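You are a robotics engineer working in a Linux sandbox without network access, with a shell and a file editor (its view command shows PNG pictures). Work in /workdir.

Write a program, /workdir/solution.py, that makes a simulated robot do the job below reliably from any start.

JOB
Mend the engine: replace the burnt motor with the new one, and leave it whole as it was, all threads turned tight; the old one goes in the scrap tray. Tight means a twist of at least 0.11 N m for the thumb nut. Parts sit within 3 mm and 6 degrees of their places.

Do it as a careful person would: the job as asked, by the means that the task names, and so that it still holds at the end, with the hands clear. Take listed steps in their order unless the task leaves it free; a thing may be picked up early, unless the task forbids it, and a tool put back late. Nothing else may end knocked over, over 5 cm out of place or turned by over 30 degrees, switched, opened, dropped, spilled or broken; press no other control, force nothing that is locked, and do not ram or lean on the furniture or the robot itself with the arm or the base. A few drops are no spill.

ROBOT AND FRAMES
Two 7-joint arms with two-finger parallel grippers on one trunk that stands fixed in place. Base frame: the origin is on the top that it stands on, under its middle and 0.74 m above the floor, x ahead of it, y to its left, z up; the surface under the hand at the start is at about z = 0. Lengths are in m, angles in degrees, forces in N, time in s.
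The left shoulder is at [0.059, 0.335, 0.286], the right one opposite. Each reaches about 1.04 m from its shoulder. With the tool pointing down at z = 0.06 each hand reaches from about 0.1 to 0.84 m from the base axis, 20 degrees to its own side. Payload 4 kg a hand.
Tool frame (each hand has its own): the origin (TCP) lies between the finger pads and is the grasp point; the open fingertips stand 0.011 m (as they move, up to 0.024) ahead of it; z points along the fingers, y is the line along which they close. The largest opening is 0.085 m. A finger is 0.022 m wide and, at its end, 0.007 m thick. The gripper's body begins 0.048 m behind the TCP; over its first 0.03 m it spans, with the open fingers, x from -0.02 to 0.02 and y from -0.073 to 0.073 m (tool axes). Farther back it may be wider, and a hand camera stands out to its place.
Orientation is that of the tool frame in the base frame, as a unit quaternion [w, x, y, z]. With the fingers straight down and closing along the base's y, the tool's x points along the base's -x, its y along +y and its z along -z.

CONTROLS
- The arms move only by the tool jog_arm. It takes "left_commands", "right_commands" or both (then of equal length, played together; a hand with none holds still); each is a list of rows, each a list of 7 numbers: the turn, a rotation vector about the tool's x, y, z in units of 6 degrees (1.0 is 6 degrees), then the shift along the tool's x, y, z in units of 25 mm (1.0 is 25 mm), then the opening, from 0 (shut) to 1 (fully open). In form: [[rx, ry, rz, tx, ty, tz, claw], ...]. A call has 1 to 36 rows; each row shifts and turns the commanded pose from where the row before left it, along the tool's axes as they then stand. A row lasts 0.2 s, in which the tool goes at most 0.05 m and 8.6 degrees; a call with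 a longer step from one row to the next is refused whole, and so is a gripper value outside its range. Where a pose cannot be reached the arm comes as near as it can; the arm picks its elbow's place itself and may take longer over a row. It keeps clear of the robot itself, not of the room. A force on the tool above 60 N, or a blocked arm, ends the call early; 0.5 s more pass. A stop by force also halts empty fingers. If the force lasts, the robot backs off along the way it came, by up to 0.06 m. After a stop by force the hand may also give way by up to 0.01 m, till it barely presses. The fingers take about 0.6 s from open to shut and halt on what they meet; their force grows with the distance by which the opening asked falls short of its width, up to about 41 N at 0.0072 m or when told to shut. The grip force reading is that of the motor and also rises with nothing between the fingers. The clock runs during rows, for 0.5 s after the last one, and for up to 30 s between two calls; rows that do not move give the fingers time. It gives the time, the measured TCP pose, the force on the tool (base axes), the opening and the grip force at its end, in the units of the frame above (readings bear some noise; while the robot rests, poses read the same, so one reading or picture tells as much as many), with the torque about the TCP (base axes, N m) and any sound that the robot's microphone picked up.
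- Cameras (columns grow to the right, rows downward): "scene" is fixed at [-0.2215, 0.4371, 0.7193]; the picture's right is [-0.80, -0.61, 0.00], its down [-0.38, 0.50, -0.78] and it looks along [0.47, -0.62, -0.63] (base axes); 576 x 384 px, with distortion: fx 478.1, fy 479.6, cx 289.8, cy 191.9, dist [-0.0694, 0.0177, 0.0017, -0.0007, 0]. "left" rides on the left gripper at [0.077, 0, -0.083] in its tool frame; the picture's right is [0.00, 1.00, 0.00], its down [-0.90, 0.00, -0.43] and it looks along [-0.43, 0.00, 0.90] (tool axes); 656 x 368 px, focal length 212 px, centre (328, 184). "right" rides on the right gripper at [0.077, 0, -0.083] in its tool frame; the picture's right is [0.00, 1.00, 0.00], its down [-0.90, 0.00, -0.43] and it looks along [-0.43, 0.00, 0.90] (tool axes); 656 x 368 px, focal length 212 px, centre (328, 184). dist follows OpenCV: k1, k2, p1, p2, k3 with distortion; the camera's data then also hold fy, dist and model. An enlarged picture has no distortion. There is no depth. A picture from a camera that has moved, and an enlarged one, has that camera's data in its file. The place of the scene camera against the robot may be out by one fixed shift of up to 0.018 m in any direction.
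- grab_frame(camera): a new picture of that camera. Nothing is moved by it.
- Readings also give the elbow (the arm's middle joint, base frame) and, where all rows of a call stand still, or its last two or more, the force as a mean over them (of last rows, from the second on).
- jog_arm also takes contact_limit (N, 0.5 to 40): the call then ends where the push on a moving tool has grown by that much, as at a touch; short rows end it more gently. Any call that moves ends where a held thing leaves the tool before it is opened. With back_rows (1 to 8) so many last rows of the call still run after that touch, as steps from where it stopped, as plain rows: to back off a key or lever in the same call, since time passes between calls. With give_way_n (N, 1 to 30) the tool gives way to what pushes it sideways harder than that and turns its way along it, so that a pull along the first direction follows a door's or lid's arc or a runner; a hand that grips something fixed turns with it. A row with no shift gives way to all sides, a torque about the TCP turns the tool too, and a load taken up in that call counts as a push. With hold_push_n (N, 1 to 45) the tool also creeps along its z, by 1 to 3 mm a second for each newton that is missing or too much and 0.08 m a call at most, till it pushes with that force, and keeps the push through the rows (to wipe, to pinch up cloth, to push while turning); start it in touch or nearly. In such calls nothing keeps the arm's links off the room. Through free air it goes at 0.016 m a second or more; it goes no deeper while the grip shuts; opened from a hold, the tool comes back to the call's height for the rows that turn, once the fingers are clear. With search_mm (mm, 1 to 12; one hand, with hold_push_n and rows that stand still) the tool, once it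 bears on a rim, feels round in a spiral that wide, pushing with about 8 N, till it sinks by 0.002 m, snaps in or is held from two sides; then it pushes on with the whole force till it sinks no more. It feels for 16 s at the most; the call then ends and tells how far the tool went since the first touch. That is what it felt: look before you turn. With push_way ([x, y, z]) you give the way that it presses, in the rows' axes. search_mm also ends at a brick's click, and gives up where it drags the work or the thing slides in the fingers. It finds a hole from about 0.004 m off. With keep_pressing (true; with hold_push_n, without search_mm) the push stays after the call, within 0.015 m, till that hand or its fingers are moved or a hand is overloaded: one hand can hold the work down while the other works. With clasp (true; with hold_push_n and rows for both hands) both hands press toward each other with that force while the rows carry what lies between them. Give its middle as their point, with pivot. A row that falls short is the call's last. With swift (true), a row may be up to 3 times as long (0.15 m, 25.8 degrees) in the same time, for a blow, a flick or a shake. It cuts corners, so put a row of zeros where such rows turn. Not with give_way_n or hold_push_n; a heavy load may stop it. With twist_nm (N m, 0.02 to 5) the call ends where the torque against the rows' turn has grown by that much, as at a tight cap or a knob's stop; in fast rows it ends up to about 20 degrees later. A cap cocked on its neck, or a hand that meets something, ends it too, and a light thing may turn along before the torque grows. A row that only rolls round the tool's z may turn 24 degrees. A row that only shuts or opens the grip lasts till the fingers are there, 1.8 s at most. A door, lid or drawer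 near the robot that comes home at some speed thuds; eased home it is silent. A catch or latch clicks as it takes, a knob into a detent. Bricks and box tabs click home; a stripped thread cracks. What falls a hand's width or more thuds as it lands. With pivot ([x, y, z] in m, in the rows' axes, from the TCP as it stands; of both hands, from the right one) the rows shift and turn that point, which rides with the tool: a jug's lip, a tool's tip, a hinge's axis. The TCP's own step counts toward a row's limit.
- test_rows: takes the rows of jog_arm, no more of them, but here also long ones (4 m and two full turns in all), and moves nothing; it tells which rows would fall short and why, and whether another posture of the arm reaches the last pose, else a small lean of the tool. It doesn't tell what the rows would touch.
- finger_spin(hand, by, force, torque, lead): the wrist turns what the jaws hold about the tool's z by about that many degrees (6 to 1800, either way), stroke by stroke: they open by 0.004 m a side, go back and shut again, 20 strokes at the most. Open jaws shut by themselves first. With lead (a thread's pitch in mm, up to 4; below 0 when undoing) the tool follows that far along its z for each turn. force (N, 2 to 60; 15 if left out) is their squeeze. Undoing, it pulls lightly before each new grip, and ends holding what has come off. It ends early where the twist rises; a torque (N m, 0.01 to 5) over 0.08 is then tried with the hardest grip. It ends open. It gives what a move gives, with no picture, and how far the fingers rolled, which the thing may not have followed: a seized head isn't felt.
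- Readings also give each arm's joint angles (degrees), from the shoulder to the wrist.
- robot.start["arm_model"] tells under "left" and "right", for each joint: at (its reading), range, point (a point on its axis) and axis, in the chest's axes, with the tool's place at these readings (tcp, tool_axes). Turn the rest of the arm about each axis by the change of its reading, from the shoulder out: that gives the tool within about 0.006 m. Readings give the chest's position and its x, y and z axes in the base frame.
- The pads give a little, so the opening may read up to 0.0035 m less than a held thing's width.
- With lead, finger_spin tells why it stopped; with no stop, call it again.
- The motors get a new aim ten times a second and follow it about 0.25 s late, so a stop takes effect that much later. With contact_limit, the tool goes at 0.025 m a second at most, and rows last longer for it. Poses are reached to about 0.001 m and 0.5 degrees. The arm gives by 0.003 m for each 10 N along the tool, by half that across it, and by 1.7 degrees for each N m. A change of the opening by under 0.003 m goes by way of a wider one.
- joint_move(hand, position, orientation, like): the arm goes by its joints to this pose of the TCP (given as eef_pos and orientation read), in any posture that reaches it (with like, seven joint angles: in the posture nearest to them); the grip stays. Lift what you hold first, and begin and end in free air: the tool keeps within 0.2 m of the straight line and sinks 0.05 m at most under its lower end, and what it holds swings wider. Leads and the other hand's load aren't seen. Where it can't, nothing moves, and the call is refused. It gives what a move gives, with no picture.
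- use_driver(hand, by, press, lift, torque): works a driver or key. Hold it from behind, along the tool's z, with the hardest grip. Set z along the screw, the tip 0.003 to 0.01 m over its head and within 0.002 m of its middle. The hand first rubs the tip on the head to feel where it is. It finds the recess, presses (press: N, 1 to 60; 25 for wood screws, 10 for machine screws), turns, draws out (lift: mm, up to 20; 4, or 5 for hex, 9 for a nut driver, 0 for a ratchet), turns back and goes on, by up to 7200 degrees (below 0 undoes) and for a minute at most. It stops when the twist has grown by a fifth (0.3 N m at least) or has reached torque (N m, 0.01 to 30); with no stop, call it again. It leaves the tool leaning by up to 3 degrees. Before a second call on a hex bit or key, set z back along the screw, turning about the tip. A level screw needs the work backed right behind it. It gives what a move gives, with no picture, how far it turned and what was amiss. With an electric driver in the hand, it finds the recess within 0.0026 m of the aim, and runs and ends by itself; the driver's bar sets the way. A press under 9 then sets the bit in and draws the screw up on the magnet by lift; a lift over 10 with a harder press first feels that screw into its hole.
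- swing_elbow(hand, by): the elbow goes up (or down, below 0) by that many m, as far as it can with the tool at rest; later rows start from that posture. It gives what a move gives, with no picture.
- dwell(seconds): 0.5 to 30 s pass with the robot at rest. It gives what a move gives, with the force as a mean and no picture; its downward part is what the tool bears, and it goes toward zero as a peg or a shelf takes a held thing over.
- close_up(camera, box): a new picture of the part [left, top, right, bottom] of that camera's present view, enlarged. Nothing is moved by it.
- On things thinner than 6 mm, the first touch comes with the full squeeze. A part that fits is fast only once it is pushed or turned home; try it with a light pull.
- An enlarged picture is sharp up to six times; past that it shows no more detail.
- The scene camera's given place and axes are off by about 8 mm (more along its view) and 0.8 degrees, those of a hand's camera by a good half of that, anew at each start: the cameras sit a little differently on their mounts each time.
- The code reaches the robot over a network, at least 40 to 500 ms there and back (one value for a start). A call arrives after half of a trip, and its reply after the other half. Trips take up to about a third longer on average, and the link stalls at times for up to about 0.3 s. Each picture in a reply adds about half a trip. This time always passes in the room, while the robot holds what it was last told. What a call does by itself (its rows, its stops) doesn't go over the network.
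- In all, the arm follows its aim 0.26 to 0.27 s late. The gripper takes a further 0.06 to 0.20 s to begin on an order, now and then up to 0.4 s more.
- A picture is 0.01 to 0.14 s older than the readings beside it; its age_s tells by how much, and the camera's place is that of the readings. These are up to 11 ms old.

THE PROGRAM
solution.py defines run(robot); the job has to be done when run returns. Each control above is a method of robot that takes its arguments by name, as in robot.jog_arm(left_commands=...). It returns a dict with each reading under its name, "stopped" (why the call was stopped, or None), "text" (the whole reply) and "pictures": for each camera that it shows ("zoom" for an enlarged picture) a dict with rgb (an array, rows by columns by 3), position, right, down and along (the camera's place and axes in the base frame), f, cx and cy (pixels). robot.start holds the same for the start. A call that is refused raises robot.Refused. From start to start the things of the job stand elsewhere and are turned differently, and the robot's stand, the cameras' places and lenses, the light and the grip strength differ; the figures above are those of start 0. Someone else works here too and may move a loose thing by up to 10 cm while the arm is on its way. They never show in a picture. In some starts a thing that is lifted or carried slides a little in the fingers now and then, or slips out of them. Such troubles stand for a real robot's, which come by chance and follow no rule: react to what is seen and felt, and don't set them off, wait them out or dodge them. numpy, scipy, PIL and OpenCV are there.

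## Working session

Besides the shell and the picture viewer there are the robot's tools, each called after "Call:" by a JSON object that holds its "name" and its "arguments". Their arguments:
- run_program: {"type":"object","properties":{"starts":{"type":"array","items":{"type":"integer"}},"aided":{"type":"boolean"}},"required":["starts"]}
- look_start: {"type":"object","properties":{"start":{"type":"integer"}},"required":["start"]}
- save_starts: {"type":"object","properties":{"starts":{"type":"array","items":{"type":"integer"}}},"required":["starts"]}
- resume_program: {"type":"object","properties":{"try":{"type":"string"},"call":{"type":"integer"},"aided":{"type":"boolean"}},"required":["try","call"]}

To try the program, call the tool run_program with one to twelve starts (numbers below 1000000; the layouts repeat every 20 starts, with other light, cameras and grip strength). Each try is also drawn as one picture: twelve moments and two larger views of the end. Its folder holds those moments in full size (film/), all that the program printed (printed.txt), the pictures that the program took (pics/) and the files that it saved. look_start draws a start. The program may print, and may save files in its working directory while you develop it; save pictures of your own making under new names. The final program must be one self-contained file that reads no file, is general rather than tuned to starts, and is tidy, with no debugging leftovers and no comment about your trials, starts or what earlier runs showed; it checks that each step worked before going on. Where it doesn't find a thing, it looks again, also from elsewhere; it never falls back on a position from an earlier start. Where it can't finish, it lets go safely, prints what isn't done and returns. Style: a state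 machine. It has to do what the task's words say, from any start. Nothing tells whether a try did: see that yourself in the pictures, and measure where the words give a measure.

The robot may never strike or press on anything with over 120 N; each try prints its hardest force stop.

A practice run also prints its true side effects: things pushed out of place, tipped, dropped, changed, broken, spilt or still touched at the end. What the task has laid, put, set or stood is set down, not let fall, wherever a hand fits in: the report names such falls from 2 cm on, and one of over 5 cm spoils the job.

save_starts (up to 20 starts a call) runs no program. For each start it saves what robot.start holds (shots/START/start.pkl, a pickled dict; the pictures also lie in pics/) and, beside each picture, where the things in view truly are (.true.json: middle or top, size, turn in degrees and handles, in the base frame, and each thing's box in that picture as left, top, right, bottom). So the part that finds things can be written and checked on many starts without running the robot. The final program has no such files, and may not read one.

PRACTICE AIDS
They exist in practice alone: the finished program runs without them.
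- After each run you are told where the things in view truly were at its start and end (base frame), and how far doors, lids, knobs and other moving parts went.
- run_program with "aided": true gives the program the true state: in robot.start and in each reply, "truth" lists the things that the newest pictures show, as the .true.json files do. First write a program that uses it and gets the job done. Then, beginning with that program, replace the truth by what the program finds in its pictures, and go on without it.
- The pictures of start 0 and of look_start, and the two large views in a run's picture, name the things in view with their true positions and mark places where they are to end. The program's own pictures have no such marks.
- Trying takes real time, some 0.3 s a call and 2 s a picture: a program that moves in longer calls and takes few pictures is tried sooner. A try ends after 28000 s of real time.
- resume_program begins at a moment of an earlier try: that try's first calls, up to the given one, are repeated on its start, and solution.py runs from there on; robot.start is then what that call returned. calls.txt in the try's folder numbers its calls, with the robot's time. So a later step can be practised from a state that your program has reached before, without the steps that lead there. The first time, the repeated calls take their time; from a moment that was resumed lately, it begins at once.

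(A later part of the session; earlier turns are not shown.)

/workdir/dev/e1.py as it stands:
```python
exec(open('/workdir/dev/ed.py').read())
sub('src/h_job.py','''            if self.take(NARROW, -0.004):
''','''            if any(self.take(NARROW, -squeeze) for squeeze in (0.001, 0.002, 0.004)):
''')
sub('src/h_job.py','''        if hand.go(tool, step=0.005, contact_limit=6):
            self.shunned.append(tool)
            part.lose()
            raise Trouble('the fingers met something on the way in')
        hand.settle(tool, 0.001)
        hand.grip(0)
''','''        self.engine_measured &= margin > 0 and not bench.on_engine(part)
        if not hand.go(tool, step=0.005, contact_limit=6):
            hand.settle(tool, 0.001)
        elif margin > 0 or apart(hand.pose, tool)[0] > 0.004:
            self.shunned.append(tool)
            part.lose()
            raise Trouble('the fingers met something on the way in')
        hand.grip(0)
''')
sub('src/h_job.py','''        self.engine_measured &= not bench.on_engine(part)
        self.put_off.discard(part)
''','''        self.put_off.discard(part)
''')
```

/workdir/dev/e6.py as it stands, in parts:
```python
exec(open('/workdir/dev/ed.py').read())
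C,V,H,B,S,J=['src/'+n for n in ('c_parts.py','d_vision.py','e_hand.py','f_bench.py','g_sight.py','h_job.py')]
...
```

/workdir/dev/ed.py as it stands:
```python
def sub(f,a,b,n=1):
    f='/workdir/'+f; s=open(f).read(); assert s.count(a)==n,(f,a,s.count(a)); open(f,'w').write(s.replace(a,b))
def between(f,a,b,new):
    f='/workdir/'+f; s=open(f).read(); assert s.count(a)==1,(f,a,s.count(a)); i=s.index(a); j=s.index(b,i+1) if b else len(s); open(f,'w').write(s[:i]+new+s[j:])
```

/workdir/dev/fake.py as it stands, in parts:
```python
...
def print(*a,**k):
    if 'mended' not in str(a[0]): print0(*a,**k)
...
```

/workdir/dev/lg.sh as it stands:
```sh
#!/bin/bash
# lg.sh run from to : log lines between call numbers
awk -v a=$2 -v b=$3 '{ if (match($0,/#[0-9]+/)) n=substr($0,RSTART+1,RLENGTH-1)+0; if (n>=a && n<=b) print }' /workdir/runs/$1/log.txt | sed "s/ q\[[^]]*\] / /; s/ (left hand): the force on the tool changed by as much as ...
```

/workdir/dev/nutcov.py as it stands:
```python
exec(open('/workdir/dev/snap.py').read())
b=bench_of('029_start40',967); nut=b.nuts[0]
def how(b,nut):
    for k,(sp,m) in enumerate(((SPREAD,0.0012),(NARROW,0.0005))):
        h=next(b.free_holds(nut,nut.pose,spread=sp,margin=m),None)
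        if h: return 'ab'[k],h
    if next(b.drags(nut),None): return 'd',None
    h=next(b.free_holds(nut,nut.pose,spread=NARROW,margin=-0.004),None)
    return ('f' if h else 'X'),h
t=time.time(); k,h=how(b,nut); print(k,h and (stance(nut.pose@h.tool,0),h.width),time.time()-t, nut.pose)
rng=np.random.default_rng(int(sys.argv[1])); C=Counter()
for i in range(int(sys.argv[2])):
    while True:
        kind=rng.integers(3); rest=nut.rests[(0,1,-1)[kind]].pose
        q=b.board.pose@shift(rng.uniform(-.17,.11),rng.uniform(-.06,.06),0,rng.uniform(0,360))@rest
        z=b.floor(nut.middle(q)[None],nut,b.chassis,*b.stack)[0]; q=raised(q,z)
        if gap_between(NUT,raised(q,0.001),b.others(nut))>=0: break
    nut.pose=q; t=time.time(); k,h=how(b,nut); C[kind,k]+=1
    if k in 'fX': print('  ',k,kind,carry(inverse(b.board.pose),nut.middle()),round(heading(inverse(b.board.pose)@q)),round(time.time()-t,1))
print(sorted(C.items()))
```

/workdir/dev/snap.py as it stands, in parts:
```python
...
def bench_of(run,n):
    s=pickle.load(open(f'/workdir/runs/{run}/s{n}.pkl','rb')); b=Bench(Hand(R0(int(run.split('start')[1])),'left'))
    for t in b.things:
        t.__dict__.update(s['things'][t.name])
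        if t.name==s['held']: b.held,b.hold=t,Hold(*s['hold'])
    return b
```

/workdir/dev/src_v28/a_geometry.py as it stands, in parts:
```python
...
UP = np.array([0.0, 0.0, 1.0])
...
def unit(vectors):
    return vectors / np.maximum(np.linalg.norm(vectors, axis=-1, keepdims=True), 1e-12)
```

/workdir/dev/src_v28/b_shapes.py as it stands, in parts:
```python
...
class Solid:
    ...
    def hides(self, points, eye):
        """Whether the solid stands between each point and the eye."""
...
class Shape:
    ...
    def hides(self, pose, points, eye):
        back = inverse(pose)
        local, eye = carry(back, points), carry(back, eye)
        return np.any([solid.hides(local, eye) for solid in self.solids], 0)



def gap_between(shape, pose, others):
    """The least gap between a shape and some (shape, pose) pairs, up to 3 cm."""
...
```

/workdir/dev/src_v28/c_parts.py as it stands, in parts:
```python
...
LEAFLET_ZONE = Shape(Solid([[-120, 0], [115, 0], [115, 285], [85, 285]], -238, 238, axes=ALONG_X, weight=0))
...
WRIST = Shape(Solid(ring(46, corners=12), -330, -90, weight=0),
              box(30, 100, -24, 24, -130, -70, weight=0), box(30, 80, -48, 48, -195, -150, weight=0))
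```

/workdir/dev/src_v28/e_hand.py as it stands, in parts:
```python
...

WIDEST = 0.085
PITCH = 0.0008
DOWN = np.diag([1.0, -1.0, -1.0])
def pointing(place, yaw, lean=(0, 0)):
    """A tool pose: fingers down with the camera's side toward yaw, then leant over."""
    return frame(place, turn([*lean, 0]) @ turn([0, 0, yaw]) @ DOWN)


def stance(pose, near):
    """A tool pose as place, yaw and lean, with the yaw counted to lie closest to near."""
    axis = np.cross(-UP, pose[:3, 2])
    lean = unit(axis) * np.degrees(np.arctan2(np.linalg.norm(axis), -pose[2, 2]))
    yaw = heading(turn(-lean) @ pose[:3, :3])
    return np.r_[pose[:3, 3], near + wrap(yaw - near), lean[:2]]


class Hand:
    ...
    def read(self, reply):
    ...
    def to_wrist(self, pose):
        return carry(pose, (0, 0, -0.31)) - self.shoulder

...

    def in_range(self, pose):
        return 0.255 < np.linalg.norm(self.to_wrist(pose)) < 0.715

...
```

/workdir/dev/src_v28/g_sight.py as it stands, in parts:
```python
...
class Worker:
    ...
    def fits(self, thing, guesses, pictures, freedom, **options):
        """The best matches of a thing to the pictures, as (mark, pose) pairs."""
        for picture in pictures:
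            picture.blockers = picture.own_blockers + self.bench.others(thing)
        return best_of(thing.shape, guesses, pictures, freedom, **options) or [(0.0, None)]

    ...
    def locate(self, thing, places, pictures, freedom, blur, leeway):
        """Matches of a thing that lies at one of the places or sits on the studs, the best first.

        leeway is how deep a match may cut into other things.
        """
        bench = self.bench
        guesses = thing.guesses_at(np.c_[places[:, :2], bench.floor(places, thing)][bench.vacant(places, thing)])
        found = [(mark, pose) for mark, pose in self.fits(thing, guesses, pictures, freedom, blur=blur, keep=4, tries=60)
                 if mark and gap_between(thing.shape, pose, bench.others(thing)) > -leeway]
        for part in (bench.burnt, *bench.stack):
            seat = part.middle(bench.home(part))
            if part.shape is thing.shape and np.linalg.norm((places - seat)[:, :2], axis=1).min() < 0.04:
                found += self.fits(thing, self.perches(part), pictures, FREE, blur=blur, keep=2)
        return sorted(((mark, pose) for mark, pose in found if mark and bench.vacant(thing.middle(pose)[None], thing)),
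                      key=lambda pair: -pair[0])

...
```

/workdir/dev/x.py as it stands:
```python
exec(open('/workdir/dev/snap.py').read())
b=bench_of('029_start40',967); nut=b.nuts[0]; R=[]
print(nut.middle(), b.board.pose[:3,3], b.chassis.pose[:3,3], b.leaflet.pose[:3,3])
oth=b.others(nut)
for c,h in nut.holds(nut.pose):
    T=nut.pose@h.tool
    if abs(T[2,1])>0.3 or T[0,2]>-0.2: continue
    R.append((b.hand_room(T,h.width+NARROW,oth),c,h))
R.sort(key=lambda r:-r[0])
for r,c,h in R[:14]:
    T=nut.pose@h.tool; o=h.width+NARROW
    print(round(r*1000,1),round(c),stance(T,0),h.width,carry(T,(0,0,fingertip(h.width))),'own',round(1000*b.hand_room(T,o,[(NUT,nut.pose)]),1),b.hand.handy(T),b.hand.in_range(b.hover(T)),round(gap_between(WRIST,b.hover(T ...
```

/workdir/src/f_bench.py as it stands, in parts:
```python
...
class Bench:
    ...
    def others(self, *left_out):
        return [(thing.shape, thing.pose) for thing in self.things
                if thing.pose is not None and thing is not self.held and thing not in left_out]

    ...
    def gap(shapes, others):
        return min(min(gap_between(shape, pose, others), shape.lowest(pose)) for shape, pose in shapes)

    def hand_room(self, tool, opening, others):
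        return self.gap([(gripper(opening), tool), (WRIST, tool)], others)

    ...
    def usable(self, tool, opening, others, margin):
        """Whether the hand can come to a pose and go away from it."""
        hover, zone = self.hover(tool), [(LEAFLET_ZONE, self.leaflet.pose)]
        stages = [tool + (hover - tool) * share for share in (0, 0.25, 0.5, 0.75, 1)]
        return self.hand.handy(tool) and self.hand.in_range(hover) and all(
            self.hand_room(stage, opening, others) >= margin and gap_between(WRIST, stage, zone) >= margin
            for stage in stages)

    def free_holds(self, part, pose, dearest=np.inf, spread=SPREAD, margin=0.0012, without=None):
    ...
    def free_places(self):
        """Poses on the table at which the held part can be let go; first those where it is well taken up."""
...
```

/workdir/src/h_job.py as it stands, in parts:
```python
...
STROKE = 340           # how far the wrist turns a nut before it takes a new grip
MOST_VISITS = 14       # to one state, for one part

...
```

```bash
cd /workdir && ls -l --time-style=full-iso dev/e1.py dev/x.py dev/nutcov.py dev/o1.txt solution.py runs/030_start40/{solution.py,log.txt,film.png,p972.pkl,s968.pkl} runs/029_start40/film.png | awk '{print $7,$9}'; ps aux --sort=-%cpu | head -5 | cut -c1-150; dev/lg.sh 030_start40 1106 1116 190 | grep -v "test_rows";  dev/lg.sh 030_start40 1272 1283 190 | grep -v "test_rows"; dev/lg.sh 030_start40 1420 1490 190 | grep -v "test_rows"
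```

```text
05:13:32.064748669 dev/e1.py
05:02:51.565213059 dev/nutcov.py
05:02:51.565213059 dev/o1.txt
05:12:56.406741285 dev/x.py
00:00:00.000000000 runs/029_start40/film.png
00:00:00.000000000 runs/030_start40/film.png
05:41:29.244314871 runs/030_start40/log.txt
05:19:02.181098187 runs/030_start40/p972.pkl
05:17:25.684704356 runs/030_start40/s968.pkl
05:14:19.317308307 runs/030_start40/solution.py
05:13:32.206313041 solution.py
USER       PID %CPU %MEM    VSZ   RSS TTY      STAT START   TIME COMMAND
root      5699  0.4  0.0      0     0 ?        I    Dec22   2:01 [kdamond.0]
root         1  0.3  0.3  67056 14788 ?        S<Ll Dec22   3:21 /process_api --firecracker-init --addr 0.0.0.0:2024 --max-ws-buffer-size 32768 --bloc
root        15  0.0  0.0      0     0 ?        I    Dec22   0:05 [rcu_preempt]
PICK front nut #1106 t 2039.4
 #1109 2051.0 l 15r w40 at [248.9 154.9 121.1] [ -3.4 -12.5 14.1] f[0.5, 0.1, -1.5] tz-0.03 o39.5 
 #1110 2051.8 l 1r w40 at [245.4 156.8 122.6] [ -3.4 -12.9 14.1] f[-0.7, -0.7, 0.1] tz0.02 o39.5 
 FIT confirm front nut pics [1111] n 219 marks [0.37, 0.36, 0.31, 0.3] [214.4 138.5 22. ] yaw -31.1 tilt 74.2 | ERR [-0.6 -0.5 2. ] true yaw -38.0 tilt 90
 #1112 2056.4 l 18r w40 {cl: 6} at [222.3 142.6 42.3] [ -1.7 -12.7 13.9] f[0.4, -0.6, 0.9] tz-0.02 o39.5 
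 #1113 2057.3 l 1r w40 at [223.1 142. 42.1] [ -1.4 -13.3 13.9] f[-0.4, -0.3, -0.1] tz0.02 o39.5 
 #1114 2058.5 l 1r w0 at [222.9 142.1 43.3] [ -1.3 -13.3 14. ] f[1.0, 1.7, 4.9] tz-0.05 o16.0 
 #1115 2060.1 l 1r w40 at [222.8 142.2 43.3] [ -1.4 -13.3 13.9] f[-0.5, 0.7, 0.0] tz0.02 o39.5 
!! PICK, front nut: the fingers did not close on it
RECOVER front nut #1115 t 2060.1
 #1116 2060.9 l 1r w40 at [222.8 142.2 43.3] [ -1.4 -13.3 13.9] f[0.1, 0.2, -0.5] tz0.03 o39.5 
 #1272 2251.9 l 3r w85 at [541. 602. 121.1] [-269.7 -0.1 0.2] f[-0.4, -0.2, -0.4] tz0.01 o84.7 
 #1273 2252.7 l 1r w85 at [540.2 606.3 122.3] [-269.7 -0.1 0.2] f[-0.8, 0.6, 0.4] tz0.03 o84.7 
 #1277 2259.0 l 25r w85 at [541.2 607.4 123.3] [-90. 0.1 -0.4] f[0.2, 0.0, -0.8] tz0.03 o84.7 
 FIT locate front nut pics [1274, 1278] n 1898 marks [0.19, 0.19, 0.14, 0.14] [577.1 616.3 4.9] yaw -0.4 tilt 112.1 | ERR [364.1 480.3 -15.1] true yaw 10.0 tilt 73
PICK front nut #1278 t 2259.0
MAKE_ROOM front nut #1278 t 2259.0
 #1281 2293.9 l 19r w30 at [266.2 149.9 113.7] [-26.3 -6.9 28. ] f[1.9, 0.1, -0.2] tz0.02 o30.5 
 FIT confirm front nut pics [1282] n 219 marks [0.28, 0.28, 0.23, 0.13] [216.9 140.7 23.6] yaw -6.0 tilt 97.4 | ERR [3.9 4.7 3.6] true yaw 10.0 tilt 73
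!! MAKE_ROOM, front nut: it is not where it was
RECOVER front nut #1282 t 2293.9
 #1283 2295.1 l 1r w30 at [266.4 150.1 113.8] [-26.4 -7. 27.9] f[-0.4, -0.2, 0.1] tz0.0 o30.5 
 #1421 2459.4 l 1r w85 at [541.1 607. 122.9] [-269.7 -0. 0.2] f[1.0, 0.0, 0.3] tz0.01 o85.1 
 #1425 2465.4 l 24r w85 at [540.9 606.6 122.2] [-90. 0.2 -0.1] f[0.1, -0.7, 0.5] tz-0.01 o85.1 
 FIT locate front nut pics [1422, 1426] n 1898 marks [0.19, 0.19, 0.18, 0.14] [599.2 616.3 4.3] yaw 0.4 tilt 112.5 | ERR [386.2 480.3 -15.7] true yaw 10.0 tilt 73
PICK front nut #1426 t 2465.4
MAKE_ROOM front nut #1426 t 2465.4
 #1429 2499.6 l 16r w23 at [244.4 161.7 120.6] [ -2.5 -15.3 15.4] f[-0.5, -0.1, -0.5] tz-0.01 o23.0 
 #1430 2500.4 l 1r w23 at [245.6 164.8 118.9] [ -2.6 -15.5 16.3] f[0.0, 0.0, 0.3] tz0.03 o23.0 
 FIT confirm front nut pics [1431] n 219 marks [0.42, 0.41, 0.36, 0.25] [219.3 137.9 21.2] yaw -1.3 tilt 74.2 | ERR [6.3 1.9 1.2] true yaw 10.0 tilt 73
PICK front nut #1431 t 2500.4
 #1434 2504.9 l 1r w32 at [248.3 165.7 119.9] [ -3.2 -15.5 15.8] f[-0.2, 0.5, 0.2] tz0.0 o32.5 
 FIT confirm front nut pics [1435] n 219 marks [0.46, 0.46, 0.31, 0.24] [212.5 137.7 21.3] yaw -0.6 tilt 74.2 | ERR [-0.5 1.7 1.3] true yaw 10.0 tilt 73
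PICK front nut #1435 t 2504.9
 #1438 2528.1 l 1r w23 at [246.8 165.4 119.5] [ -3.1 -15. 15.7] f[0.1, -0.1, -0.8] tz-0.02 o23.4 
 FIT confirm front nut pics [1439] n 219 marks [0.47, 0.45, 0.45, 0.39] [219.9 138. 21.3] yaw -1.6 tilt 74.3 | ERR [6.9 2. 1.3] true yaw 10.0 tilt 73
PICK front nut #1439 t 2528.1
 #1442 2532.3 l 1r w32 at [244.6 165.5 121.9] [ -2.8 -15. 10.7] f[-0.7, -0.6, 0.0] tz-0.01 o32.4 
 FIT confirm front nut pics [1443] n 219 marks [0.43, 0.43, 0.36, 0.33] [216.7 138.1 21.4] yaw -1.8 tilt 74.3 | ERR [3.7 2.1 1.4] true yaw 10.0 tilt 73
 #1444 2536.8 l 18r w32 {cl: 6} at [224.8 143.5 39.8] [ -2.8 -15.5 11. ] f[0.5, -0.1, -0.3] tz0.0 o32.4 
 #1445 2537.7 l 1r w32 at [226.3 143. 41.5] [ -3.4 -14.9 11.2] f[1.2, -0.5, 0.4] tz0.01 o32.4 
 #1446 2538.7 l 1r w0 at [226.4 142.9 41.6] [ -3.4 -14.9 11.2] f[0.9, -0.1, -0.2] tz0.01 o16.3 
 #1447 2544.3 l 25r w0 {cl: 7} at [225.8 143.6 165.7] [ -3.6 -14.7 11.5] f[0.0, 0.3, -0.8] tz-0.04 o16.1 
 HOLD 0.016 False [ 9.4 20.9 8. ] [-10. -88.6 15.6]
LAY_ASIDE front nut #1447 t 2544.3
 #1448 2545.2 l 1r w0 {cl: 7} at [225.5 143.7 170.2] [ -3.7 -14.7 11.4] f[-0.1, 0.6, 0.0] tz0.03 o16.1 
 #1451 2549.8 l 15r w0 at [467.1 389.7 65.2] [-269.3 -10.2 -0.2] f[-0.3, -0.1, 0.2] tz0.02 o16.1 
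 FIT seatings front nut pics [1452] n 1 marks [0.06] [467.2 378.3 44.7] yaw 90.7 tilt 89.9 | ERR [-0.8 2.3 1.7] true yaw 94.0 tilt 86
 FIT seatings front nut pics [1452] n 1431 marks [0.35, 0.3, 0.28] [466.2 377.7 44.5] yaw 90.1 tilt 89.9 | ERR [-1.8 1.7 1.5] true yaw 94.0 tilt 86
 HELD front nut stayed False ready False | was [467.3 380.3 44.3] yaw 90.7 tilt 89.9 | ERR [-0.7 4.3 1.3] true yaw 94.0 tilt 86 | now ERR [-0.8 2.3 1.7] tr
LAY_ASIDE front nut #1452 t 2549.8
 #1455 2551.8 l 1r w0 at [468.4 390.8 67.5] [-269.9 -10.2 0.2] f[-0.9, -0.5, -0.7] tz0.02 o16.1 
 FIT seatings front nut pics [1456] n 1 marks [0.05] [468.3 379.6 47. ] yaw 90.1 tilt 90.2 | ERR [0.3 2.6 2. ] true yaw 93.0 tilt 87
 FIT seatings front nut pics [1456] n 1431 marks [0.39, 0.36, 0.27] [466.8 368.2 36.4] yaw 89.1 tilt 90.4 | ERR [-1.2 -8.8 -8.6] true yaw 93.0 tilt 87
 HELD front nut stayed False ready False | was [468.3 379.4 47. ] yaw 90.1 tilt 90.2 | ERR [0.3 2.4 2. ] true yaw 93.0 tilt 87 | now ERR [-1.2 -8.8 -8.6] tr
LAY_ASIDE front nut #1456 t 2551.8
 #1459 2554.2 l 2r w0 at [467.8 397. 79.8] [-268.9 -2.2 -0.6] f[-0.4, -0.2, 0.5] tz-0.01 o16.1 
 FIT seatings front nut pics [1460] n 1 marks [0.4] [466.8 379. 45.8] yaw 90.2 tilt 89.8 | ERR [ -1.2 -8. -10.2] true yaw 95.0 tilt 86
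 FIT seatings front nut pics [1460] n 1431 marks [0.42, 0.34, 0.34] [466.7 379.1 45.9] yaw 89.8 tilt 89.4 | ERR [ -1.3 -7.9 -10.1] true yaw 95.0 tilt 86
 HELD front nut stayed True ready False | was [466.9 379. 45.9] yaw 90.2 tilt 89.8 | ERR [ -1.1 -8. -10.1] true yaw 95.0 tilt 86 | now ERR [ -1.2 -8. -10.2]
 #1461 2556.4 l 6r w0 {cl: 5} at [467.9 398.3 50.3] [-268.9 -2.6 -0.5] f[-0.1, 0.2, -0.4] tz-0.02 o16.1 
 #1462 2559.2 l 9r w0 {cl: 4} at [468.7 397.9 35.1] [-268.9 -2.6 -0.5] f[-1.2, 0.3, 1.2] tz0.0 o16.1 stop 9 C
 #1463 2560.2 l 1r w32 at [468.6 397.9 35. ] [-268.9 -2.6 -0.5] f[-0.4, 0.4, -0.9] tz0.01 o32.2 
 #1464 2564.2 l 17r w32 {cl: 7} at [469.8 400.1 119.6] [-268.5 -2.5 -0.1] f[0.5, -0.2, 0.1] tz0.0 o32.2 
 FIT confirm front nut pics [1465] n 219 marks [0.51, 0.4, 0.18, 0.13] [468.4 392.3 10.9] yaw 91.1 tilt 90.0 | ERR [-1.6 0.3 -0.1] true yaw 92.0 tilt 90
PICK front nut #1465 t 2564.2
 #1468 2569.2 l 16r w38 at [514.8 393.6 105.5] [ 1.1 -0.5 25. ] f[0.2, -0.8, 0.3] tz-0.02 o38.3 
 FIT confirm front nut pics [1469] n 219 marks [0.73, 0.73, 0.73, 0.52] [468.3 392.5 10.9] yaw 91.6 tilt 90.1 | ERR [-1.7 0.5 -0.1] true yaw 92.0 tilt 90
 #1470 2573.6 l 17r w38 {cl: 6} at [478.6 392.8 28.3] [ 1.6 -0.5 24.8] f[0.3, -0.4, -0.6] tz0.01 o38.3 
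 #1471 2574.8 l 1r w0 at [478.7 392.8 28.4] [ 1.8 -0.6 24.9] f[-0.1, 0.4, -0.4] tz-0.01 o21.1 
 #1472 2576.0 l 3r w0 {cl: 7} at [478.7 393.8 43.7] [ 1.8 -0.6 24.9] f[0.5, -0.8, 0.3] tz-0.01 o21.1 
 HOLD 0.022 False [ 0. 17.5 18.4] [-90. -65. -0.]
LAY_ASIDE front nut #1472 t 2576.0
 #1475 2581.6 l 20r w0 at [603.1 363.9 57.7] [89.7 52.2 -0.3] f[-0.5, 0.0, 0.1] tz0.0 o21.1 
 FIT seatings front nut pics [1476] n 1 marks [0.52] [603. 379.3 44.6] yaw 179.7 tilt 12.9 | ERR [ 0. 0.3 -0.4] true yaw -166.0 tilt 13
 FIT seatings front nut pics [1476] n 1431 marks [0.52, 0.46, 0.45] [603. 385.6 32. ] yaw 179.8 tilt 8.9 | ERR [ -0. 6.6 -13. ] true yaw -166.0 tilt 13
 HELD front nut stayed True ready False | was [603.2 378.6 43.7] yaw 179.7 tilt 12.8 | ERR [ 0.2 -0.4 -1.3] true yaw -166.0 tilt 13 | now ERR [ 0. 0.3 -0.4] tr
 #1477 2583.8 l 6r w0 {cl: 5} at [609.9 358.8 41.4] [-268.9 50.8 -0.4] f[-0.3, 0.1, 0.3] tz0.02 o21.1 
 #1478 2586.9 l 17r w0 {cl: 4} at [616.2 356.2 52.6] [-268.6 50. -1.6] f[-0.4, -0.7, 0.1] tz0.0 o21.1 stop 9 : the arm was blocked (forearm on something outside); 
!! LAY_ASIDE, front nut: it did not come down on what was to bear it
RECOVER front nut #1478 t 2586.9
 #1479 2587.8 l 1r w0 at [616. 356.2 52.3] [-268.7 50.1 -1.8] f[-1.0, 0.4, -1.0] tz0.04 o21.1 
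 #1480 2590.4 SWING [0.6162, 0.356, 0.0526] [26.0, 62.4, 9.9, 74.8, 41.6, 68.3, -136.2] [0.3953, 0.1709, 0.4776] None
LAY_ASIDE front nut #1480 t 2590.4
 #1483 2592.3 l 1r w0 at [602.9 364.7 58.5] [-269.7 52.1 0.2] f[0.0, 0.1, -1.0] tz0.01 o21.1 
 FIT seatings front nut pics [1484] n 1 marks [0.66] [602.6 380. 45.2] yaw -179.7 tilt 13.0 | ERR [-0.4 -0. -0.8] true yaw -166.0 tilt 13
 FIT seatings front nut pics [1484] n 1431 marks [0.61, 0.58, 0.49] [602.4 380.8 42. ] yaw -179.7 tilt 12.4 | ERR [-0.6 0.8 -4. ] true yaw -166.0 tilt 13
 HELD front nut stayed True ready False | was [602.7 380.1 45.3] yaw -179.7 tilt 12.9 | ERR [-0.3 0.1 -0.7] true yaw -166.0 tilt 13 | now ERR [-0.4 -0. -0.8] tr
 #1485 2594.5 l 6r w0 {cl: 5} at [603.2 362.5 26.9] [-269.8 52.2 0.1] f[0.3, 0.3, 0.1] tz-0.01 o21.1 
 #1486 2596.1 l 9r w0 {cl: 4} at [603.1 363.5 23.7] [-269.8 52.3 0.2] f[-0.2, 0.8, 0.7] tz0.0 o21.1 stop 5 C
 #1487 2597.3 l 1r w37 at [603.1 363.5 23.6] [-269.8 52.3 0.2] f[0.4, -0.7, -0.1] tz0.01 o37.5 
 #1488 2601.4 l 17r w37 {cl: 7} at [603.4 297.5 75.9] [-269.8 52.3 0.2] f[0.2, 0.3, 0.5] tz0.01 o37.5 
 FIT confirm front nut pics [1489] n 219 marks [0.81, 0.81, 0.81, 0.51] [602.2 376.3 8. ] yaw -179.5 tilt 0.0 | ERR [-0.8 -0.7 -0. ] true yaw -165.0 tilt 0
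END 2601.4
```

```bash
cd /workdir && cat > dev/e1.py <<'E'
exec(open('/workdir/dev/ed.py').read())
sub('src/e_hand.py','''    def in_range(self, pose):
''','''    def forearm(self, pose):
        """Points along the forearm's middle line, with the elbow up."""
        wrist = self.to_wrist(pose)
        span, way = np.linalg.norm(wrist), unit(wrist)
        along = (UPPER_ARM ** 2 - FOREARM ** 2 + span ** 2) / (2 * span)
        elbow = along * way + np.sqrt(max(UPPER_ARM ** 2 - along ** 2, 0)) * unit(UP - way[2] * way)
        return self.shoulder + np.linspace(wrist, elbow, 8)

    def in_range(self, pose):
''')
sub('src/e_hand.py','''WIDEST = 0.085
''','''UPPER_ARM, FOREARM = 0.421, 0.314
WIDEST = 0.085
''')
sub('src/f_bench.py','''            self.hand_room(stage, opening, others) >= margin and gap_between(WRIST, stage, zone) >= margin
            for stage in stages)
''','''            self.hand_room(stage, opening, others) >= margin and gap_between(WRIST, stage, zone) >= margin
            and LEAFLET_ZONE.gap(self.leaflet.pose, self.hand.forearm(stage)).min() > 0.055 for stage in stages)
''')
sub('src/h_job.py','MOST_VISITS = 14 ','MOST_VISITS = 20 ')
E
python3 dev/e1.py; cat > dev/x.py <<'E'
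exec(open('/workdir/dev/snap.py').read())
b=bench_of('030_start40',1472)
for T in (pointing((.603,.3635,.0237),90,(52.3,0)),pointing((.603,.364,.058),90,(52.3,0)),pointing((.3,0,.02),90),pointing((.33,0.2,.02),90),pointing((.47,0.28,.02),90)):
    print(b.hand.forearm(T)[[0,-1]].ravel(),LEAFLET_ZONE.gap(b.leaflet.pose,b.hand.forearm(T)).min())
t=time.time()
for p in islice(b.free_places(),3): print(stance(p@b.hold.tool,0),time.time()-t)
E
OMP_NUM_THREADS=1 timeout 200 python3 -u dev/x.py; awk 'length>120{print FILENAME": "FNR": "length}' src/*.py
```

```text
[0.603 0.118 0.213 0.418 0.19  0.457] 0.007915946709115093
[0.603 0.119 0.248 0.408 0.195 0.481] 0.02946638892871567
[0.3   0.    0.33  0.217 0.113 0.611] 0.2104475561794636
[0.33  0.2   0.33  0.27  0.229 0.637] 0.1676825914379904
[0.47  0.28  0.33  0.328 0.297 0.609] 0.04722100751457382
src/g_sight.py: 151: 121
Traceback (most recent call last):
  File "/workdir/dev/x.py", line 6, in <module>
    for p in islice(b.free_places(),3): print(stance(p@b.hold.tool,0),time.time()-t)
             ~~~~~~^^^^^^^^^^^^^^^^^^^
  File "<string>", line 1200, in free_places
  File "<string>", line 1182, in bare
AttributeError: 'NoneType' object has no attribute 'project'
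```

```bash
cd /workdir && (OMP_NUM_THREADS=1 timeout 300 python3 dev/fake.py 1 17 > dev/o1.txt 2>&1 &); OMP_NUM_THREADS=1 timeout 300 python3 dev/fake.py 12 18; sleep 20; cat dev/o1.txt
```

```text
12 robot 718 cpu 19 pics 76 hits set() [] True FIN:new MEA:new PIC:new FIT:new MEA:new
18 robot 746 cpu 25 pics 79 hits set() [] True FIN:new MEA:new PIC:new LAY:new PIC:new FIT:new MEA:new
1 robot 762 cpu 21 pics 82 hits set() [] True FIN:new PIC:new LAY:new PIC:new LAY:new MEA:new PIC:new FIT:new MEA:new
17 robot 763 cpu 29 pics 83 hits set() [] True FIN:new PIC:new MAK:new MEA:new PIC:new LAY:new PIC:new FIT:new MEA:new
```

```bash
cd /workdir && cat > dev/e1.py <<'E'
exec(open('/workdir/dev/ed.py').read())
sub('src/g_sight.py','''        found = [(mark, pose) for mark, pose in self.fits(thing, guesses, pictures, freedom, blur=blur, keep=4, tries=60)
                 if mark and gap_between(thing.shape, pose, bench.others(thing)) > -leeway]
''','''        found = self.fits(thing, guesses, pictures, freedom, blur=blur, keep=4, tries=60)
        found = [(mark, pose) for mark, pose in found
                 if mark and gap_between(thing.shape, pose, bench.others(thing)) > -leeway]
''')
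sub('src/b_shapes.py','''        return np.any([solid.hides(local, eye) for solid in self.solids], 0)



''','''        return np.any([solid.hides(local, eye) for solid in self.solids], 0)


''')
E
python3 dev/e1.py; awk 'length>120{print FILENAME": "FNR": "length}' src/*.py; cp -r src dev/src_v31; python3 dev/build.py dev; cat dev/brief.py
```

```text
import sys,re,glob
for d in sorted(sum((glob.glob(f'/workdir/runs/{a}*') if '_' not in a else [f'/workdir/runs/{a}'] for a in sys.argv[1:] if a[0]!='-'),[])):
    out=[]; seen={}; last=''
    for l in open(d+'/log.txt'):
        l=l.rstrip()
        m=re.match(r'([A-Z_]+) (.*) #(\d+) t ([\d.]+)',l)
        if m:
            if m[1] not in('RECOVER','PLAN'):
                last=m[3]
                if '-a' in sys.argv: out.append(f"{m[1][:3].lower()}:{m[2][:3]}")
        elif l.startswith('!!'):
            l=l[3:]
            if 'staged: the' in l or l.startswith('Not done') and out and out[-1].startswith('[Not done'): continue
            l=l.replace('the hand did not get there','X').replace('STAGED DROP','DROP').replace('LAY_ASIDE','LAY').replace(' (left hand)','').replace('The engine is mended, both nuts are tight and the burnt motor is in the scrap tray.','MENDED')
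            key=re.sub(r'\d','',l[:40]); seen[key]=seen.get(key,0)+1
            if seen[key]<=2 or 'DROP' in l: out.append('['+l[:75]+f' #{last}]')
        elif 'JOINT_MOVE' in l: out.append('JM')
        elif 'SWING' in l: out.append('sw')
        elif l.startswith('END') or 'Error' in l or 'REFUSED' in l: out.append(l[:150])
    print(d.split('/')[-1],' '.join(out),[v for v in seen.values() if v>2] or '','\n')
```

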